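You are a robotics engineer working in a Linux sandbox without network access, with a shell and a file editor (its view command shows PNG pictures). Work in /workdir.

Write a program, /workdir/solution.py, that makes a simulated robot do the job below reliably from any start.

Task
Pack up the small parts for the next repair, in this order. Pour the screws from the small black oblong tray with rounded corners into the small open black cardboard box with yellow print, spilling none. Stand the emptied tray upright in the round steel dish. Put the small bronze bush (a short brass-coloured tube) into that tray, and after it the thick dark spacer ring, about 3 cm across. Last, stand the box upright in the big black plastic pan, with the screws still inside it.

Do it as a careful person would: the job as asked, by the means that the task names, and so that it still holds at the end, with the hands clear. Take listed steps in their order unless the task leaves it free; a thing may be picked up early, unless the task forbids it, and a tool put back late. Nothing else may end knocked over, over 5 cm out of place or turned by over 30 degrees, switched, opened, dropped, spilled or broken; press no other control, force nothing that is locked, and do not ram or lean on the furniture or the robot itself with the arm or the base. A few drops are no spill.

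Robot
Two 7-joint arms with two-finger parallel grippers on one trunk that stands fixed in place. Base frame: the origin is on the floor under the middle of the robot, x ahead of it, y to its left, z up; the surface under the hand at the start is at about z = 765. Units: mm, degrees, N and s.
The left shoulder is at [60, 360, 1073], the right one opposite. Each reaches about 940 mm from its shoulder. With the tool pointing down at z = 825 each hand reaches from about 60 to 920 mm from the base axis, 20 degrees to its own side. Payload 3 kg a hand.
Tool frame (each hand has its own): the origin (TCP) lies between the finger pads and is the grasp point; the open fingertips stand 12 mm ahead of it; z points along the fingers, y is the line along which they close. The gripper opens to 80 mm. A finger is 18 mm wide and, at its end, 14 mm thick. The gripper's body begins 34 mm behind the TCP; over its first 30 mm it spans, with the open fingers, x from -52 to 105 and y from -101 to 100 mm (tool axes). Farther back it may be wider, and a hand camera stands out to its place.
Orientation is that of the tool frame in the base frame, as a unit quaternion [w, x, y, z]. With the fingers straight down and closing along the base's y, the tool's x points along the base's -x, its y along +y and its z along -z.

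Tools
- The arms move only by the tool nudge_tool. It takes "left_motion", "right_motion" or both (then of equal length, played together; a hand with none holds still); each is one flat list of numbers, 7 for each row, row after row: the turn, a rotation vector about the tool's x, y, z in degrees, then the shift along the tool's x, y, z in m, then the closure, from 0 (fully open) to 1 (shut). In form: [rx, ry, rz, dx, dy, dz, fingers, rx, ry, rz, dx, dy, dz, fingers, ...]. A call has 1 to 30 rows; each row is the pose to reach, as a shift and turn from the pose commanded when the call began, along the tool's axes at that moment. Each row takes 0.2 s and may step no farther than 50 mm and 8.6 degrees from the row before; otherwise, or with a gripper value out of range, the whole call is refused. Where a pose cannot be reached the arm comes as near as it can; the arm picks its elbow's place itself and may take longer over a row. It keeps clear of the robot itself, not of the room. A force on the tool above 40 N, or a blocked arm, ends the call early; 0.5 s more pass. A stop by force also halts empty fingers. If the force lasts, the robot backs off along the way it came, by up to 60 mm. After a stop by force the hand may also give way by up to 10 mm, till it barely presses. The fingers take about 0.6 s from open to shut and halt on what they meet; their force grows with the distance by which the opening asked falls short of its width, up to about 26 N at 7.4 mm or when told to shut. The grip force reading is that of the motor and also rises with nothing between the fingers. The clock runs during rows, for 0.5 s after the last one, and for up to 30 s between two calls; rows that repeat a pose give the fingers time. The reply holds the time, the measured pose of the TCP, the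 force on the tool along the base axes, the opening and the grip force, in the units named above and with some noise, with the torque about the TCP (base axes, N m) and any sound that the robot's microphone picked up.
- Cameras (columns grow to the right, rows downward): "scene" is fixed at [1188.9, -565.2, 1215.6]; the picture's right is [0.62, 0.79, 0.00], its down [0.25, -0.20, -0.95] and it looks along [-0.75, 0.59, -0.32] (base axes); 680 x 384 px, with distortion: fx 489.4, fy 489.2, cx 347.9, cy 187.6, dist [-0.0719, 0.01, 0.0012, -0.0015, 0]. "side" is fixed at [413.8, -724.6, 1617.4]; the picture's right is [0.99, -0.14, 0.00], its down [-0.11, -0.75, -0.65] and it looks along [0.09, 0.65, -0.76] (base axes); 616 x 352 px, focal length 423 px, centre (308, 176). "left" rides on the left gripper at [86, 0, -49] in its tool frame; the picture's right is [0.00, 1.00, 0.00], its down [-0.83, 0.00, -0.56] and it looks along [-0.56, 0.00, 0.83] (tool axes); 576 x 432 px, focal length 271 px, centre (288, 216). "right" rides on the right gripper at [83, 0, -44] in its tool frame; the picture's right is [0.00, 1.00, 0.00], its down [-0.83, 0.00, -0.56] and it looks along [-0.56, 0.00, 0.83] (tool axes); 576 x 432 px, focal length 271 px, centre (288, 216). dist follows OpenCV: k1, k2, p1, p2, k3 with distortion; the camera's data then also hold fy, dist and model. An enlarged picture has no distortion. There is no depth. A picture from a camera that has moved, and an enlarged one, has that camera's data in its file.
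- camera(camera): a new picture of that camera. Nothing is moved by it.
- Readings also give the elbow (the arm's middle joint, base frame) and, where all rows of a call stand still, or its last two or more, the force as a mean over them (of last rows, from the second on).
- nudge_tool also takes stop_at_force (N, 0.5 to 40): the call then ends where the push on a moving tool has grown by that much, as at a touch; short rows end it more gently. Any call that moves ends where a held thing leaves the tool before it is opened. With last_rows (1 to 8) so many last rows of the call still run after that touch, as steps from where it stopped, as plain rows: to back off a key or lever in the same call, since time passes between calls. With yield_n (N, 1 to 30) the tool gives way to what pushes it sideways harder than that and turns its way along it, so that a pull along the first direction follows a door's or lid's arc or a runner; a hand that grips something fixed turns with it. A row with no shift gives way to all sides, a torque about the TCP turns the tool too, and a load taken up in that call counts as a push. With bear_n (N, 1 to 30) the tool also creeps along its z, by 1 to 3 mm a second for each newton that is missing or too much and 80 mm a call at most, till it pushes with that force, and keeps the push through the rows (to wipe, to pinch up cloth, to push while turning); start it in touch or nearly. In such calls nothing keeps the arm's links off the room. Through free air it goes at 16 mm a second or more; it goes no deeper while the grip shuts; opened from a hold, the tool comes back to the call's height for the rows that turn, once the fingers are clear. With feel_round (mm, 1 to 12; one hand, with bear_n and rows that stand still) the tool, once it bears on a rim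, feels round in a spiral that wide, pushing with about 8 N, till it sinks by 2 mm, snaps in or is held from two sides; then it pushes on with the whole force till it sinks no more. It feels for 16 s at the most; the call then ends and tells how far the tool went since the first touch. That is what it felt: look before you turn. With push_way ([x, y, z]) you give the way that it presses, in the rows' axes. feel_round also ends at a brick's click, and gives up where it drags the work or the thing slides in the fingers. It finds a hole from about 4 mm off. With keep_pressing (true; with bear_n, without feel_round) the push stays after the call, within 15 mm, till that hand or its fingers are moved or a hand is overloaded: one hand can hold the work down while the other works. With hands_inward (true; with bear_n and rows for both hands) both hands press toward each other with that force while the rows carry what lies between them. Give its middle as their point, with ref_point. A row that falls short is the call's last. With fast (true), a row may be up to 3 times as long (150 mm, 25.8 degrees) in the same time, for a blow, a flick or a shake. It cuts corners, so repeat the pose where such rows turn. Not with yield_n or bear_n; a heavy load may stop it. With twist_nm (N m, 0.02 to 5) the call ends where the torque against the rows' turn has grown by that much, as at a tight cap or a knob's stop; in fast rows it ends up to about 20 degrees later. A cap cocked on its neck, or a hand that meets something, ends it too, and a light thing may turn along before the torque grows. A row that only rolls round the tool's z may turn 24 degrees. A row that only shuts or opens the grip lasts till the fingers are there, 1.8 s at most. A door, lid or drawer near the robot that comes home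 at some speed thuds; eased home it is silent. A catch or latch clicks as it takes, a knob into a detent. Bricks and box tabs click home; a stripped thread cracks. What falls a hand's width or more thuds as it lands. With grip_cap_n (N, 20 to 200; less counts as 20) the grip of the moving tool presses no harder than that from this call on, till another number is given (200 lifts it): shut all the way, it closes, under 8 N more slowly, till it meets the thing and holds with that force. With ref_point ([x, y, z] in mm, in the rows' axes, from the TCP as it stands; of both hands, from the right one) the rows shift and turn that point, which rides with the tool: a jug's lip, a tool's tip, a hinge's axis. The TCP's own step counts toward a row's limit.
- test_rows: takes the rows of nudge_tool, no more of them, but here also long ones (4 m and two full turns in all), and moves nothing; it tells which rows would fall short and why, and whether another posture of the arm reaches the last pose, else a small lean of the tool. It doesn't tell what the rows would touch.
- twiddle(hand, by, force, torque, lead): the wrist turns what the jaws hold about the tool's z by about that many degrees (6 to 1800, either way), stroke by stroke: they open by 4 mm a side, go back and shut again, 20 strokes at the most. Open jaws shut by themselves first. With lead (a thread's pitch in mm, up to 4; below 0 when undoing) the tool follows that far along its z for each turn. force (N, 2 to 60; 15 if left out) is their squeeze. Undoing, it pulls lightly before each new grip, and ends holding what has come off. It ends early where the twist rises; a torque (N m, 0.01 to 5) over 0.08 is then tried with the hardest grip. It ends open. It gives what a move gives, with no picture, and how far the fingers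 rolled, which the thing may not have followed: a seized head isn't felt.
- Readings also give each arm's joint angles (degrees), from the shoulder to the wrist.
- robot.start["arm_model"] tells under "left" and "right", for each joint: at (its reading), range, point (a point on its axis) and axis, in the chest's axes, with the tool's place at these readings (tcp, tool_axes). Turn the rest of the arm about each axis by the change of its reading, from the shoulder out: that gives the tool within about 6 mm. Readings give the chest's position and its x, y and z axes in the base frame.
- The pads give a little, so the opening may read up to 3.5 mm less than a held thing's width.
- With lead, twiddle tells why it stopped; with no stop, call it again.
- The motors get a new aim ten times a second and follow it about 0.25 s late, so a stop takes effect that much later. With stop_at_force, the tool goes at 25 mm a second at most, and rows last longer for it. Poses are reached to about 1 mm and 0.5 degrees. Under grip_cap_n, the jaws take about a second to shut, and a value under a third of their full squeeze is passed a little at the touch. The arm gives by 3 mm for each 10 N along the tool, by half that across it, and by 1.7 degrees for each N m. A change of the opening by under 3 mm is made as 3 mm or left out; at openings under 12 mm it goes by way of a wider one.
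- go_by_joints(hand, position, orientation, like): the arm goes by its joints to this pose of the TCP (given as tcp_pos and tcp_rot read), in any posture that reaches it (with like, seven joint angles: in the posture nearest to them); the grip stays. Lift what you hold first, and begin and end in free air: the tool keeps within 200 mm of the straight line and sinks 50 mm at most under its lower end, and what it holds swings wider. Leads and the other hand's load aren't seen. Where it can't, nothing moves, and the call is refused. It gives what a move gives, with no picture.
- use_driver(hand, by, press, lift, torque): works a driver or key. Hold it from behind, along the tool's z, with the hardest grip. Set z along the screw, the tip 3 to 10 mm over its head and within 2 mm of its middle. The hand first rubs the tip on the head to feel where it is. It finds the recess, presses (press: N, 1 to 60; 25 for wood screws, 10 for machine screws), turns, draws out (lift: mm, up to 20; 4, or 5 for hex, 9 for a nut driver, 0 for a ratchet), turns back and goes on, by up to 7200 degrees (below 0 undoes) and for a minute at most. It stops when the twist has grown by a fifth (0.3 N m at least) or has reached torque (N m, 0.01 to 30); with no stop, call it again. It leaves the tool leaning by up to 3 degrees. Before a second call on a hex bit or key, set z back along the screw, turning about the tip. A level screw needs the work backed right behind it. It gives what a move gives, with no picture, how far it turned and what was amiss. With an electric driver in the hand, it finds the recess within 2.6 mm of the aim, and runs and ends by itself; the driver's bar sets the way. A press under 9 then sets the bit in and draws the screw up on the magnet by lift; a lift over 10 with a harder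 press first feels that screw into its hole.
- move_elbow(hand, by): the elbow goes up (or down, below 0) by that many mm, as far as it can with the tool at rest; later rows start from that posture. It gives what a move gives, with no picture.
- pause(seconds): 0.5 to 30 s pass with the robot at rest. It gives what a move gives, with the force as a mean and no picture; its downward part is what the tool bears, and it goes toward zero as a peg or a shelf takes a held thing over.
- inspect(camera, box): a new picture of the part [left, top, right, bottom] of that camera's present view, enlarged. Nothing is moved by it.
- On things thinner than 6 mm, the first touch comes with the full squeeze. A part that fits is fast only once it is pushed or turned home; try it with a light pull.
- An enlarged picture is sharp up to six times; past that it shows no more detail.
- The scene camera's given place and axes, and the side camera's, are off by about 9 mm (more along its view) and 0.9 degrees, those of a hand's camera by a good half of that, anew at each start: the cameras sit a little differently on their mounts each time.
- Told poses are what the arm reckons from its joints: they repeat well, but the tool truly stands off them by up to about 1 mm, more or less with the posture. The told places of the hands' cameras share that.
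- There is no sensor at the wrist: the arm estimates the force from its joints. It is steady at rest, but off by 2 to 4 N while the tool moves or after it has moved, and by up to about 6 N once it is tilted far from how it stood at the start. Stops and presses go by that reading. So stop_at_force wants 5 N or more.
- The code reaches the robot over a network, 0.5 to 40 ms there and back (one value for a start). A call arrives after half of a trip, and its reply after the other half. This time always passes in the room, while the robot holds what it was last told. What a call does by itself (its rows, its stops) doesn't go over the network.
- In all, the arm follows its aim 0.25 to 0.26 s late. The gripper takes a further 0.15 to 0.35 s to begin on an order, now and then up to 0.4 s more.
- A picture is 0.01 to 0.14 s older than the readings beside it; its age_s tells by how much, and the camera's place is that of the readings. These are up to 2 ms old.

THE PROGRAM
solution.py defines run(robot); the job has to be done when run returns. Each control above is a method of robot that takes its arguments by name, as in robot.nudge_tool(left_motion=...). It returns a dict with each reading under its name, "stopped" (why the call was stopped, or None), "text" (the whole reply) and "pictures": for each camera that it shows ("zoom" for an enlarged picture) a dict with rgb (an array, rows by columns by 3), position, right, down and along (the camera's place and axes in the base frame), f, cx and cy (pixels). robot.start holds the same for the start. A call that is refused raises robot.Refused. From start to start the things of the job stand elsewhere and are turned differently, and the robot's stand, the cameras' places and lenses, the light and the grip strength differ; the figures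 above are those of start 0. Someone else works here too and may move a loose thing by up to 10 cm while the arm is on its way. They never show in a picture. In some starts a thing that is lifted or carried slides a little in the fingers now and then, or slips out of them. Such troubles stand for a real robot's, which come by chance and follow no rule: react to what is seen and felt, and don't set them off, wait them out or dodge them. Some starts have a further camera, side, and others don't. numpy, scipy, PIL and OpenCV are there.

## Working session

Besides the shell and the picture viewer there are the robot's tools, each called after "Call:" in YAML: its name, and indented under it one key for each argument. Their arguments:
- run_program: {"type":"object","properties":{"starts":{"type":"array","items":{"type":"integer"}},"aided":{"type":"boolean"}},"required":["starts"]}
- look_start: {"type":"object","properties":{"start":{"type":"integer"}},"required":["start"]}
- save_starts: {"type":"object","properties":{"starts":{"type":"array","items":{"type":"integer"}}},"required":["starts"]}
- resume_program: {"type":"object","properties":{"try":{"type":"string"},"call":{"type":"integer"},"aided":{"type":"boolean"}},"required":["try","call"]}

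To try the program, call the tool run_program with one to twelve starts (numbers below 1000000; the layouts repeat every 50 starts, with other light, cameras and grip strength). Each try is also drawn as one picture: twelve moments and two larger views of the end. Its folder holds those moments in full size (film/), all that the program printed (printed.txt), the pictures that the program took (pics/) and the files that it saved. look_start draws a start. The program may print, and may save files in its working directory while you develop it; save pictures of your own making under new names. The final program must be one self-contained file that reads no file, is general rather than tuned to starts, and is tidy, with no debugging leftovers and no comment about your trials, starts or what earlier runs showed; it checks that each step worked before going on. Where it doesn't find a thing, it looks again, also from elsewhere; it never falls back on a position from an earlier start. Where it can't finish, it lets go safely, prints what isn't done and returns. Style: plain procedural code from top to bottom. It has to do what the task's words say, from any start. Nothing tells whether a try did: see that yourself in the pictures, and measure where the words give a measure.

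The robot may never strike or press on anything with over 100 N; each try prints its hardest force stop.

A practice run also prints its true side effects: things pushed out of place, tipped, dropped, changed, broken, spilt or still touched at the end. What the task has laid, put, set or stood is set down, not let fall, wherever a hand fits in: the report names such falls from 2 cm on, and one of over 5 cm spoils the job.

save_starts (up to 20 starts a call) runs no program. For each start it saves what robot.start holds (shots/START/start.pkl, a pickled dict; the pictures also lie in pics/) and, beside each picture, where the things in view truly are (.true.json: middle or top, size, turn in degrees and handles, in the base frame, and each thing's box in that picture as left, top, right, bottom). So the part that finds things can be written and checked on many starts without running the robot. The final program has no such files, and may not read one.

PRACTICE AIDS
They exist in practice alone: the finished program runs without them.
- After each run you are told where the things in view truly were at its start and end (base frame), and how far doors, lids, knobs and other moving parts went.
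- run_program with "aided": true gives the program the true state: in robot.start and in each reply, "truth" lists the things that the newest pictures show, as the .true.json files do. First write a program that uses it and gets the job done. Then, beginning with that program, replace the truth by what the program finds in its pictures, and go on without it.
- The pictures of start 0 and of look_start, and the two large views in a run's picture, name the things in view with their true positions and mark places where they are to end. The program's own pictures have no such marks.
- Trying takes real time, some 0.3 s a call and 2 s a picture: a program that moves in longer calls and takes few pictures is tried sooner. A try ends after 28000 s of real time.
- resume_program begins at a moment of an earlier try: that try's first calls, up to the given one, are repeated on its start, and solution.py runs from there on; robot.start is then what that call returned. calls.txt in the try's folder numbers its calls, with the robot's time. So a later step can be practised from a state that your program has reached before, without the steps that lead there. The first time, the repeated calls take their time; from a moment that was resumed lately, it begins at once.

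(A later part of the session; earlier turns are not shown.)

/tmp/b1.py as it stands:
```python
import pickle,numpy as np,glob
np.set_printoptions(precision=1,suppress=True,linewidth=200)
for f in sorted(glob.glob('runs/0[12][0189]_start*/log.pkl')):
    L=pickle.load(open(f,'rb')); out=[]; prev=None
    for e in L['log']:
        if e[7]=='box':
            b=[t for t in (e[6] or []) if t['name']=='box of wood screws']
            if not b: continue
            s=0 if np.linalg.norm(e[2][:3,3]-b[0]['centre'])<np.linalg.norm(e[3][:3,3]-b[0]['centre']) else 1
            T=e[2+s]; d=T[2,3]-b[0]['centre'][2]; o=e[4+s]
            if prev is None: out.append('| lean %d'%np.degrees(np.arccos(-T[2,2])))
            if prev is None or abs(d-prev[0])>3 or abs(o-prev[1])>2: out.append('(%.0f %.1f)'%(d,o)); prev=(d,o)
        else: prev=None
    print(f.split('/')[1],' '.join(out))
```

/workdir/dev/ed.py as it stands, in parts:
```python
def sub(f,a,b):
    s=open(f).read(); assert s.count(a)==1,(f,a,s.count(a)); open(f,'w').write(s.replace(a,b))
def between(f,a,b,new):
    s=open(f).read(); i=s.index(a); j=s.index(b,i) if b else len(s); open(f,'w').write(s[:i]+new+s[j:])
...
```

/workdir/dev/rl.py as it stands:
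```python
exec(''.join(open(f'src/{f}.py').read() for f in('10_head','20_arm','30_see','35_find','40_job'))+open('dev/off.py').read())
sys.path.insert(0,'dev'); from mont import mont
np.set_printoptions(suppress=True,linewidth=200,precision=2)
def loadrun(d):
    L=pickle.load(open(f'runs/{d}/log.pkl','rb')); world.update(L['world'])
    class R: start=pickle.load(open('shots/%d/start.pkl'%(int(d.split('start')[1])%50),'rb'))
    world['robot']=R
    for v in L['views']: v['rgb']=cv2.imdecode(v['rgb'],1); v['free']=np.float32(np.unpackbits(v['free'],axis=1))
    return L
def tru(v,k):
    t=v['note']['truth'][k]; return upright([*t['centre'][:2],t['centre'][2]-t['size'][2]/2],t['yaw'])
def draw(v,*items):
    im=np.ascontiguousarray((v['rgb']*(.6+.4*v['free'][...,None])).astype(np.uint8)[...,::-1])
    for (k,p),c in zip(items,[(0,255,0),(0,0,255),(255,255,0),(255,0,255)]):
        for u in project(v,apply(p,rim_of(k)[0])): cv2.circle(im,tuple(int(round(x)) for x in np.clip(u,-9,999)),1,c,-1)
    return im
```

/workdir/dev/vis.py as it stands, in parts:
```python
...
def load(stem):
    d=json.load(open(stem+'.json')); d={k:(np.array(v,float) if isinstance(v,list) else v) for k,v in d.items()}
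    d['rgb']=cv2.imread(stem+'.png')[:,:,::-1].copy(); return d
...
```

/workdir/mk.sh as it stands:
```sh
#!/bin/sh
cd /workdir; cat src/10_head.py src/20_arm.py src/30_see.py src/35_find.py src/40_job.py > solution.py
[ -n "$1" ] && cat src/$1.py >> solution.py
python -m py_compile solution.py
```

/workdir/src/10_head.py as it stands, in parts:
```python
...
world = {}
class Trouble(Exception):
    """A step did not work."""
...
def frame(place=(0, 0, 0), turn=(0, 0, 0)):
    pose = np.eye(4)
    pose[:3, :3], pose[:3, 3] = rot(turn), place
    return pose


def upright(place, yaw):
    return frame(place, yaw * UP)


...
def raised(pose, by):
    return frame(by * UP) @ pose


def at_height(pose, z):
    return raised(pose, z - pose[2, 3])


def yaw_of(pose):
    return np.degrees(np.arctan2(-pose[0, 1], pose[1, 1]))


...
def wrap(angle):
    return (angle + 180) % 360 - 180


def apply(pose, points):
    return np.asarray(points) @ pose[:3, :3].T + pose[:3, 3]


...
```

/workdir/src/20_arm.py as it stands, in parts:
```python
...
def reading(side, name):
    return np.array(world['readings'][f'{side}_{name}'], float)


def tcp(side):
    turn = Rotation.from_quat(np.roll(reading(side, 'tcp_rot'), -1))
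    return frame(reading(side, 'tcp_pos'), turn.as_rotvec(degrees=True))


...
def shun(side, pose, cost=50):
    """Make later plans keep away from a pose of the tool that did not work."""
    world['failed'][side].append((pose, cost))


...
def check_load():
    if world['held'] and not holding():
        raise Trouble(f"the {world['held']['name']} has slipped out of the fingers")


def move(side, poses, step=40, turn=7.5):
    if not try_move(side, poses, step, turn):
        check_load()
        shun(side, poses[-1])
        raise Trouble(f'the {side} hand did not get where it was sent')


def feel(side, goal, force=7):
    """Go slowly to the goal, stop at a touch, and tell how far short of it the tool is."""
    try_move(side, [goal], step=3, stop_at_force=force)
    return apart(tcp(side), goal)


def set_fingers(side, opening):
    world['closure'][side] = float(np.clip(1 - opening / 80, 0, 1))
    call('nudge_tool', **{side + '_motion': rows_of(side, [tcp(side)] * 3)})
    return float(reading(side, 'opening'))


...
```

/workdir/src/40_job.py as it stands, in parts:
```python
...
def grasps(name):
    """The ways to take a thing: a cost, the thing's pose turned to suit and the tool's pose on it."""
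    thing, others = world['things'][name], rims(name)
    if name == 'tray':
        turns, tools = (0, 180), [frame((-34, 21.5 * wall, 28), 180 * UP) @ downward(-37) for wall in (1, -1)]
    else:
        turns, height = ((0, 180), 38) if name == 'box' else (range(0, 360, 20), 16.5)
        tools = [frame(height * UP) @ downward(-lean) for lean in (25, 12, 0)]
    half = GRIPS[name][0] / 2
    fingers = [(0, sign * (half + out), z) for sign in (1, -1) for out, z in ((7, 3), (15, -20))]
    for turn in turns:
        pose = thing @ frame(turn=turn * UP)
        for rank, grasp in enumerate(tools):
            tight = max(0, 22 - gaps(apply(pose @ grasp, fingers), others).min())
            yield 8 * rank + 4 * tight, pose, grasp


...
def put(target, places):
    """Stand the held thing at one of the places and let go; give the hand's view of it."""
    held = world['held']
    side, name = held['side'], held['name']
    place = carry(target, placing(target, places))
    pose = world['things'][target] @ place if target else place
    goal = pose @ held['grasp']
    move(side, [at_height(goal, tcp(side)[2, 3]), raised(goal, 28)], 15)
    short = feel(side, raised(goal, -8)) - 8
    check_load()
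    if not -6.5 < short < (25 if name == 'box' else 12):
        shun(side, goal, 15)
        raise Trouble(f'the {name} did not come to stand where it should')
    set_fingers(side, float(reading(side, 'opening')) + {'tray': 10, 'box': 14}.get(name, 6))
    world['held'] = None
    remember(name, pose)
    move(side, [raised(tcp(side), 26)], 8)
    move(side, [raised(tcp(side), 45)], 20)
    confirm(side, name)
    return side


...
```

```bash
cd /workdir && sed -i "s#runs/0\[12\]\[0189\]_start\*/log.pkl')#runs/01[6789]_start*/log.pkl')+glob.glob('runs/02*_start*/log.pkl')#; s#L=pickle.load(open(f,'rb')); out=\[\]; prev=None#L=pickle.load(open(f,'rb')); out=[]; prev=None\n    if not isinstance(L,dict): continue#" /tmp/b1.py && python /tmp/b1.py
```

```text
017_start2 | lean 25 (14 67.0) (53 18.7) (84 0.0) (52 0.0) | lean 12 (13 67.0) (14 79.9)
017_start4 | lean 24 (12 71.4) (12 80.0)
017_start5 | lean 12 (13 67.1) (13 80.0)
017_start6 | lean 11 (12 66.9) (13 79.9)
017_start7 | lean 11 (13 67.0) (88 3.7) (101 0.0) | lean 24 (11 71.6) (18 67.0) (18 80.1)
017_start9 | lean 25 (15 66.9) (15 79.9) | lean 24 (12 71.5) (17 67.0) (17 79.9)
018_start10 | lean 25 (12 71.2) (15 67.2) (16 80.0)
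018_start11 | lean 25 (12 71.3) (12 80.0) | lean 24 (15 67.0) (15 80.0)
018_start12 | lean 24 (12 71.4) (12 80.0)
018_start13 | lean 12 (13 67.0) (14 80.0)
018_start14 | lean 24 (14 67.0) (15 79.9)
018_start15 | lean 24 (12 71.5) (11 80.1)
018_start16 | lean 25 (13 71.4) (12 80.0)
018_start17 | lean 25 (12 71.6) (12 80.0) | lean 25 (14 67.0) (14 80.0)
018_start18 | lean 25 (11 71.2) (12 80.0) | lean 24 (12 71.2) (12 80.0)
018_start19 | lean 25 (12 71.5) (12 79.9) | lean 11 (13 67.0) (14 79.9)
019_start14 | lean 24 (11 71.6) (74 45.2) (74 0.0) | lean 24 (8 71.6) (9 79.9) | lean 24 (12 71.6) (12 79.9)
019_start20 | lean 24 (12 71.6) (12 79.9) | lean 25 (12 71.6) (12 79.9)
019_start21 | lean 24 (12 71.4) (16 66.9) (16 80.0)
019_start22 | lean 24 (12 71.4) (12 79.9) | lean 24 (11 71.4) (12 79.9)
019_start23 | lean 11 (13 66.9) (13 79.9)
019_start24 | lean 24 (15 66.9) (14 80.0)
019_start25 | lean 24 (14 67.0) (15 79.9)
019_start26 | lean 25 (11 71.3) (16 67.0) (16 80.0)
019_start27 | lean 12 (14 66.9) (14 80.0)
019_start28 | lean 11 (14 67.0) (14 80.0)
020_start29 | lean 24 (14 66.9) (66 51.0) (66 0.0) | lean 24 (11 71.5) (11 80.1) | lean 25 (11 71.5) (16 67.3) (18 80.1)
020_start30 | lean 12 (13 66.9) (13 79.8) | lean 12 (14 66.9) (14 80.2)
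020_start31 | lean 24 (12 71.6) (12 80.0) | lean 24 (16 67.2) (17 80.0)
020_start32 | lean 25 (12 71.6) (12 79.9) | lean 25 (12 71.6) (12 79.9)
020_start33 | lean 25 (12 71.5) (12 79.9) | lean 24 (12 71.5) (11 79.9)
020_start34 | lean 25 (14 67.0) (14 79.9) | lean 25 (12 71.6) (12 80.1) | lean 25 (14 67.0) (14 79.9)
020_start35 | lean 25 (14 67.1) (14 79.9)
020_start36 | lean 12 (12 66.9) (12 79.8)
020_start37 | lean 25 (23 66.9) (23 79.8) | lean 24 (14 66.9) (14 79.8)
020_start38 | lean 24 (12 71.4) (12 80.0)
021_start0 | lean 12 (14 67.0) (14 79.9)
021_start39 | lean 25 (13 71.4) (16 67.0) (16 79.9)
021_start40 | lean 11 (14 67.0) (91 17.0) (91 0.0) | lean 12 (11 71.5) (11 80.0)
021_start41 | lean 25 (14 66.9) (14 79.9) | lean 0 (13 66.9) (12 79.9)
021_start42 | lean 24 (12 71.4) (40 66.6) (67 20.8) (66 0.0) | lean 24 (12 71.4) (12 80.0) | lean 25 (14 67.0) (14 79.8)
021_start43 | lean 25 (11 71.4) (12 80.0) | lean 25 (15 66.9) (14 80.0)
021_start44 | lean 24 (12 71.7) (12 80.1) | lean 24 (12 71.7) (17 66.9) (17 79.8)
021_start45 | lean 24 (14 67.0) (14 79.9) | lean 24 (12 71.6) (12 79.9)
021_start46 | lean 24 (12 71.4) (12 80.2) | lean 25 (12 71.4) (12 80.2)
021_start47 | lean 24 (12 71.4) (12 80.1)
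021_start48 | lean 24 (12 71.3) (12 80.0) | lean 25 (13 71.3) (12 80.0)
021_start49 | lean 11 (13 67.0) (14 79.9)
```

```bash
cd /workdir && cat > /tmp/c1.py <<'E'
import pickle,numpy as np,glob,cv2
np.set_printoptions(precision=1,suppress=True,linewidth=200)
for f in sorted(glob.glob('runs/01[789]_start*/log.pkl')+glob.glob('runs/02*_start*/log.pkl')):
    L=pickle.load(open(f,'rb'))
    m=L['world']['mount']
    s=''
    for side in('left','right'):
        s+=' %s %s'%(m[side][:3,3],np.degrees(cv2.Rodrigues(m[side][:3,:3].copy())[0].ravel()))
    e=[np.linalg.norm(x[2][:2]) for x in L['err'] if x[0] in('tray','ring','bush') and x[1]=='locate']
    print(f.split('/')[1][:12].ljust(12),s,' err %.1f %.1f'%(np.mean(e),np.max(e)))
E
python /tmp/c1.py
```

```text
017_start2    [-3.3 -0.5 -2.2] [-0.6  0.1 -0.3] [-1.3  1.5 -5.5] [-0.4 -0.2 -0.1]  err 1.2 1.9
017_start4    [ 0.5 -5.1  0.1] [-0.3 -0.   0.3] [-3.1 -1.1 -1.6] [0.2 0.1 0.5]  err 1.4 2.2
017_start5    [-3.1  4.1 -9.6] [-0.3  0.1 -0.4] [ 2.   3.9 -0.2] [-0.   0.3 -0.3]  err 2.2 3.2
017_start6    [0.8 0.4 4.4] [ 0.2  0.4 -0.1] [ 4.1 -2.2 -1.8] [-0.   0.4 -0.7]  err 1.3 2.5
017_start7    [ 5.4  4.3 -9.9] [0.  0.1 0.4] [-2.5 -4.4 -5.5] [-0.   0.2 -0.3]  err 1.9 2.6
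017_start9    [ 3.4  2.6 -2.7] [-0.1  0.3 -0.2] [-2.5  2.   8.3] [0.  0.3 0.6]  err 0.9 1.4
018_start10   [5.1 1.  0.2] [-0.3 -0.5  0. ] [-2.3  3.8  2.5] [ 0.   0.2 -0. ]  err 1.5 2.3
018_start11   [ 1.4 -4.8 -4.8] [-0.4  0.   0.3] [ 0.4 -0.1 -3.5] [-0.4  0.1  0.1]  err 0.9 1.4
018_start12   [-3.2  1.6  0.1] [ 0.   0.3 -0.5] [-3.9  1.  18.5] [-0.4  0.3 -0.3]  err 1.2 2.2
018_start13   [ 5.3 -2.1 -4.8] [ 0.3  0.  -0.5] [-2.2  3.9 -6. ] [-0.3 -0.1 -0. ]  err 0.9 1.5
018_start14   [  1.8   1.6 -10.8] [ 0.4  0.  -0.1] [-0.4  2.8 -0.7] [-0.7 -0.2 -0.1]  err 1.8 2.1
018_start15   [ -5.5   2.3 -14.6] [ 0.2 -0.5 -0. ] [0.4 0.4 5.4] [-0.3 -0.   0.4]  err 1.4 2.6
018_start16   [ 2.5  1.9 -2. ] [-0.2 -0.2  0.5] [-2.   0.5 -3.2] [-0.3 -0.1 -0.1]  err 1.2 3.4
018_start17   [ 0.5 -6.6  0.7] [0.3 0.1 0.6] [ 0.2 -8.5  6.7] [-0.7 -0.3  0.4]  err 1.4 3.2
018_start18   [-4.3 -4.7  2.7] [-0.1 -0.2  0.1] [-3.9 -5.8  0.7] [-0.1 -0.1  0.4]  err 1.3 4.2
018_start19   [ 7.4  1.7 -7.8] [-0.2 -0.2  0.1] [-5.   3.9  0.8] [ 0.2 -0.2 -0.1]  err 0.6 1.3
019_start14   [  1.8   1.1 -10.4] [ 0.3  0.1 -0.2] [-0.2  2.3  0.1] [-0.7 -0.2 -0.1]  err 0.9 2.2
019_start20   [-5.6  3.5  0.3] [-0.6 -0.   0.1] [ 1.7 -3.6 -4.3] [0.  0.  0.4]  err 0.7 1.6
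019_start21   [-5.  -0.8  7.8] [-0.2 -0.   0.5] [-1.   0.5  3.8] [-0.3  0.3  0.5]  err 0.8 1.6
019_start22   [-3.  -1.3 -3.2] [-0.5 -0.1  0. ] [-5.8 -7.6  1.5] [ 0.3 -0.4  0.5]  err 0.7 1.3
019_start23   [ 0.2 -0.  -6.2] [ 0.4 -0.5 -0.1] [-3.7  1.9 -8.4] [-0.2 -0.4  0.1]  err 1.5 2.5
019_start24   [ 1.2  0.2 -4.4] [-0.3  0.1  0.1] [-1.1  0.1 -2.7] [-0.1 -0.3 -0.8]  err 1.5 3.5
019_start25   [-1.1  5.7  2.8] [ 0.1 -0.   0.7] [ 1.2  4.6 -2.5] [ 0.2  0.5 -0.3]  err 1.1 2.1
019_start26   [-3.8 -4.8  6.1] [-0.1  0.   0.1] [-5.7 -2.3  4.6] [ 0.3  0.3 -0.6]  err 2.3 3.8
019_start27   [-1.8  3.8  0.4] [0.1 0.4 0.6] [8.  1.7 2.7] [ 0.1 -0.3 -0.1]  err 1.9 3.8
019_start28   [ 7.5 -0.3  3.4] [0.1 0.3 0.1] [ 1.5 -5.1  1.8] [ 0.4 -0.2 -0.2]  err 1.3 2.5
020_start29   [-2.6 -1.5 12.9] [ 0.  -0.3 -0.1] [-0.5 -4.4 -3.9] [ 0.2  0.1 -0.3]  err 1.3 2.1
020_start30   [-3.6 -3.1 10.3] [ 0.1 -0.4 -0.2] [ 5.3 -3.   3.4] [ 0.   0.1 -0.2]  err 1.2 3.0
020_start31   [-1.4 -3.5 -9.8] [-0.3 -0.1 -0.2] [-0.4  0.8 10.5] [0.4 0.3 0.2]  err 1.7 2.4
020_start32   [ 4.9  2.6 -6.7] [ 0.3 -0.3  0. ] [-4.1 -5.   9. ] [ 0.2 -0.5  0. ]  err 0.7 1.3
020_start33   [-1.8  0.9 -0.1] [-0.4  0.2  0.4] [-0.3 -0.  -0.5] [ 0.1 -0.3  0. ]  err 1.1 2.2
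020_start34   [-2.9  0.5  2.9] [0.1 0.3 0.2] [1.9 3.1 3.2] [-0.9  0.6 -0. ]  err 1.5 2.8
020_start35   [-3.5  5.5 -4.6] [ 0.3 -0.1  0. ] [ 0.5  2.8 -3.6] [ 0.4 -0.  -0.2]  err 1.2 2.4
020_start36   [ 0.5  2.4 -7.9] [ 1.  -0.3 -0.2] [3.1 0.5 5.7] [ 0.1  0.1 -0.7]  err 1.4 2.6
020_start37   [-5.4 -5.7 -0.8] [-0.2  0.1  0.3] [ 3.7 -5.   2.3] [0.3 0.2 0.2]  err 1.7 2.9
020_start38   [-2.2 -4.9 -0.4] [-0.4  1.   0.1] [-2.1 -1.9  2.7] [-0.3 -0.2 -0. ]  err 0.8 1.7
021_start0    [-5.9 -1.1  5.1] [-0.1  0.   0. ] [  1.   -1.3 -17.6] [-0.3  0.5  0. ]  err 1.0 1.7
021_start39   [-2.1 -1.5 -4. ] [-0.4  0.4 -0.2] [-0.1  3.9  0.6] [ 0.   0.7 -0.9]  err 1.6 2.5
021_start40   [-0.2  2.7  4.9] [0.1 0.4 0.3] [ 1.7  2.2 -1.7] [-0.1 -0.   0.6]  err 1.0 1.8
021_start41   [ 1.6 -3.5 -1. ] [ 0.2  0.1 -0.6] [ 3.2 -1.2  8.6] [-0.8  0.2  0.1]  err 1.3 2.2
021_start42   [-1.6 -0.2 17.2] [-0.1 -0.2  0.2] [ 2.2 -3.2 -8.9] [-0.2 -0.1  0.4]  err 1.0 2.2
021_start43   [5.1 1.5 0.6] [-0.5 -0.5 -0.2] [ 2.  -0.   2.2] [0.5 0.2 0. ]  err 2.5 4.3
021_start44   [-0.1 -0.9 11.2] [-0.2  0.  -0.1] [ -4.1   0.5 -12.4] [0.4 0.4 0.4]  err 1.3 2.4
021_start45   [ 2.4  4.  -4.4] [0.1 0.  0.1] [ 0.1 -1.9  4.2] [ 0.2 -0.2 -0.2]  err 1.1 1.9
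021_start46   [ 3.3  0.4 -0.1] [-0.  -0.4 -0. ] [ 6.9 -0.2  1.9] [-0.2  0.6 -0.1]  err 0.8 1.4
021_start47   [  0.    0.6 -12.9] [-0.   0.1  0.4] [ 0.9 -0.3  6.2] [ 0.2 -0.2  0.5]  err 0.9 2.3
021_start48   [-2.1  0.7 -4.2] [-0.1  0.1 -0. ] [ 8.1  1.  -5.9] [-0.2 -0.6 -0. ]  err 1.5 2.5
021_start49   [-8.1 -0.4 -6.9] [ 0.3 -0.1  0.2] [ 4.2  3.2 -2.5] [ 0.3 -0.4 -0.1]  err 1.4 2.5
```

```bash
cd /workdir && cat > /tmp/c2.py <<'E'
exec(open('dev/rl.py').read())
L=loadrun(sys.argv[1])
last={}
for e in L['log']:
    for t in e[6] or []: last[t['name']]=t
    if e[7]=='ring':
        s=0 if norm(e[2][:3,3]-last['spacer ring']['centre'])<norm(e[3][:3,3]-last['spacer ring']['centre']) else 1
        T=e[2+s]; t=last['screw tray']; P=upright([*t['centre'][:2],t['centre'][2]-11],t['yaw'])
        print(e[0][:5],e[1],'ring in tool',apply(inv(T),last['spacer ring']['centre']),'ring in tray',apply(inv(P),last['spacer ring']['centre']),'tcp in tray',apply(inv(P),T[:3,3]),round(wrap(yaw_of(T)-t['yaw'])),'bush',apply(inv(P),last['bronze bush']['centre']),last['screw tray']['centre'],last['screw tray']['tilt'])
E
python /tmp/c2.py 021_start43
```

```text
nudge 229.1 ring in tool [-0.66  0.68 12.01] ring in tray [-345.61  -67.03    2.  ] tcp in tray [-344.71  -68.7    13.9 ] -40 bush [34.35  0.98 13.  ] [427.0, 28.0, 785.0] 0
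nudge 230.4 ring in tool [-1.63  0.39 11.72] ring in tray [-345.61  -67.03   52.  ] tcp in tray [-345.16  -67.87   63.8 ] -40 bush [34.35  0.98 13.  ] [427.0, 28.0, 785.0] 0
nudge 235.4 ring in tool [-1.15  0.64 11.72] ring in tray [-9.09  5.5  57.  ] tcp in tray [-9.77  4.17 68.7 ] -90 bush [34.35  0.98 13.  ] [427.0, 28.0, 785.0] 0
nudge 237.6 ring in tool [-1.21  0.13 11.9 ] ring in tray [-10.66  -2.89  37.  ] tcp in tray [-10.75  -4.13  48.9 ] -89 bush [34.35  0.98 13.  ] [427.0, 28.0, 785.0] 0
nudge 239.2 ring in tool [-0.77  0.79 11.28] ring in tray [-9.67 -2.72 27.  ] tcp in tray [-10.42  -4.27  38.2 ] -89 bush [34.35  0.98 13.  ] [427.0, 29.0, 785.0] 0
pause 240.8 ring in tool [-0.61  0.77 11.  ] ring in tray [-9.67 -2.72 28.  ] tcp in tray [-10.4   -4.37  38.9 ] -89 bush [34.35  0.98 13.  ] [427.0, 29.0, 785.0] 0
nudge 242.1 ring in tool [-1.52  0.41 11.12] ring in tray [-9.5  -3.71 85.  ] tcp in tray [-9.87 -4.48 96.2 ] -89 bush [34.35  0.98 13.  ] [427.0, 29.0, 785.0] 0
nudge 247.2 ring in tool [-1.17  0.05 11.71] ring in tray [-8.34 -4.52 84.  ] tcp in tray [-9.61 -4.23 95.7 ] 166 bush [34.35  0.98 13.  ] [427.0, 29.0, 785.0] 0
nudge 251.1 ring in tool [-1.52 -0.84 11.43] ring in tray [-9.33 -4.69 57.  ] tcp in tray [-10.09  -3.81  68.5 ] 91 bush [34.35  0.98 13.  ] [427.0, 29.0, 785.0] 0
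nudge 253.3 ring in tool [-1.98 -0.14 11.03] ring in tray [-7.76  3.71 37.  ] tcp in tray [-7.93  4.09 48.2 ] 90 bush [34.35  0.98 13.  ] [427.0, 29.0, 785.0] 0
nudge 254.9 ring in tool [-2.11 -0.44 11.41] ring in tray [-7.59  2.72 26.  ] tcp in tray [-8.05  3.05 37.6 ] 90 bush [34.53 -0.   13.  ] [428.0, 29.0, 785.0] 0
pause 256.5 ring in tool [-1.83 -0.46 10.65] ring in tray [-7.59  2.72 27.  ] tcp in tray [-8.07  3.15 37.8 ] 90 bush [34.53 -0.   13.  ] [428.0, 29.0, 785.0] 0
nudge 257.8 ring in tool [-1.61 -0.19 11.21] ring in tray [-7.41  1.74 85.  ] tcp in tray [-7.65  2.51 96.3 ] 90 bush [34.53 -0.   13.  ] [428.0, 29.0, 785.0] 0
nudge 260.3 ring in tool [-1.88 -0.02 11.66] ring in tray [-7.59  2.72 56.  ] tcp in tray [-7.58  3.23 67.8 ] 90 bush [34.53 -0.   13.  ] [428.0, 29.0, 785.0] 0
nudge 262.4 ring in tool [-2.15 -0.7  10.89] ring in tray [-7.41  1.74 38.  ] tcp in tray [-8.16  1.91 49.1 ] 90 bush [34.53 -0.   13.  ] [428.0, 29.0, 785.0] 0
nudge 265.4 ring in tool [-1.27 -0.34 10.98] ring in tray [-8.4   1.57 10.  ] tcp in tray [-8.79  2.61 21.  ] 90 bush [34.53 -0.   13.  ] [428.0, 29.0, 785.0] 0
pause 266.9 ring in tool [-1.24 -0.14 10.98] ring in tray [-8.4   1.57 10.  ] tcp in tray [-8.59  2.65 21.  ] 90 bush [34.53 -0.   13.  ] [428.0, 29.0, 785.0] 0
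nudge 268.2 ring in tool [-1.18 -0.15 11.  ] ring in tray [-8.4   1.57 10.  ] tcp in tray [-8.51  2.76 21.  ] 90 bush [34.53 -0.   13.  ] [428.0, 29.0, 785.0] 0
```

```bash
cd /workdir && cat > /tmp/e1.py <<'E'
exec(open('dev/ed.py').read())
sub(J,"((0, 180), 38) if name == 'box'","((0, 180), 41) if name == 'box'")
between(J,"    goal = pose @ held['grasp']\n    move(side, [at_height(goal, tcp(side)[2, 3]), raised(goal, 28)], 15)","    set_fingers(side, float(reading(side, 'opening')) + {'tray'","""    for aside in (0, 3.5, -3.5):
        goal = pose @ frame((aside, 0, 0)) @ held['grasp']
        move(side, [at_height(goal, tcp(side)[2, 3]), raised(goal, 30)], 15)
        short = feel(side, raised(goal, -8)) - 8
        check_load()
        if -6.5 < short < (29 if name == 'box' else 12):
            break
        move(side, [raised(tcp(side), 12)], 6)
    else:
        shun(side, goal, 15)
        raise Trouble(f'the {name} did not come to stand where it should')
""")
E
cat dev/ed.py; python /tmp/e1.py; grep -n "^def put(" -A28 src/40_job.py
```

```text
def sub(f,a,b):
    s=open(f).read(); assert s.count(a)==1,(f,a,s.count(a)); open(f,'w').write(s.replace(a,b))
def between(f,a,b,new):
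    s=open(f).read(); i=s.index(a); j=s.index(b,i) if b else len(s); open(f,'w').write(s[:i]+new+s[j:])
H,A,S,F,J=('src/%s.py'%n for n in ('10_head','20_arm','30_see','35_find','40_job'))
144:def put(target, places):
145-    """Stand the held thing at one of the places and let go; give the hand's view of it."""
146-    held = world['held']
147-    side, name = held['side'], held['name']
148-    place = carry(target, placing(target, places))
149-    pose = world['things'][target] @ place if target else place
150-    for aside in (0, 3.5, -3.5):
151-        goal = pose @ frame((aside, 0, 0)) @ held['grasp']
152-        move(side, [at_height(goal, tcp(side)[2, 3]), raised(goal, 30)], 15)
153-        short = feel(side, raised(goal, -8)) - 8
154-        check_load()
155-        if -6.5 < short < (29 if name == 'box' else 12):
156-            break
157-        move(side, [raised(tcp(side), 12)], 6)
158-    else:
159-        shun(side, goal, 15)
160-        raise Trouble(f'the {name} did not come to stand where it should')
161-    set_fingers(side, float(reading(side, 'opening')) + {'tray': 10, 'box': 14}.get(name, 6))
162-    world['held'] = None
163-    remember(name, pose)
164-    move(side, [raised(tcp(side), 26)], 8)
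165-    move(side, [raised(tcp(side), 45)], 20)
166-    confirm(side, name)
167-    return side
168-
169-
170-def confirm(side, name):
171-    """Check in a picture that the thing is still near where it is thought to be; tell how far it is off."""
172-    off = locate(name, look(side))
```

```bash
cd /workdir && python - <<'E'
exec(open('dev/ed.py').read())
sub(J,"let go; give the hand's view of it.","let go; tell which hand it was.")
E
cat src/dbg.py > src/exp2.py; cat >> src/exp2.py <<'E'

_c2=call
TODO={'bush','ring'}; RNG=[]
def call(control,**a):
    h=world['held']
    if not RNG: RNG.append(np.random.default_rng(int(abs(world['robot'].start['left_tcp_pos'][0])*10)))
    if control=='nudge_tool' and h and h['name'] in TODO and 'stop_at_force' not in a:
        key=h['side']+'_motion'; n=len(a.get(key,[]))//7
        if n>=8:
            TODO.discard(h['name']); k=int(RNG[0].integers(n//4,n+1))
            _c2(control,**{key:a[key][:7*k]})
            _c2(control,**{key:([0.]*6+[.4])*3})
            r=_c2(control,**{key:([0.]*6+[1.])*3}); r['stopped']='exp'; print(' EXPDROP',h['name'],k,n)
            return r
    return _c2(control,**a)
E
./mk.sh exp2
```

```text
(no output)
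```

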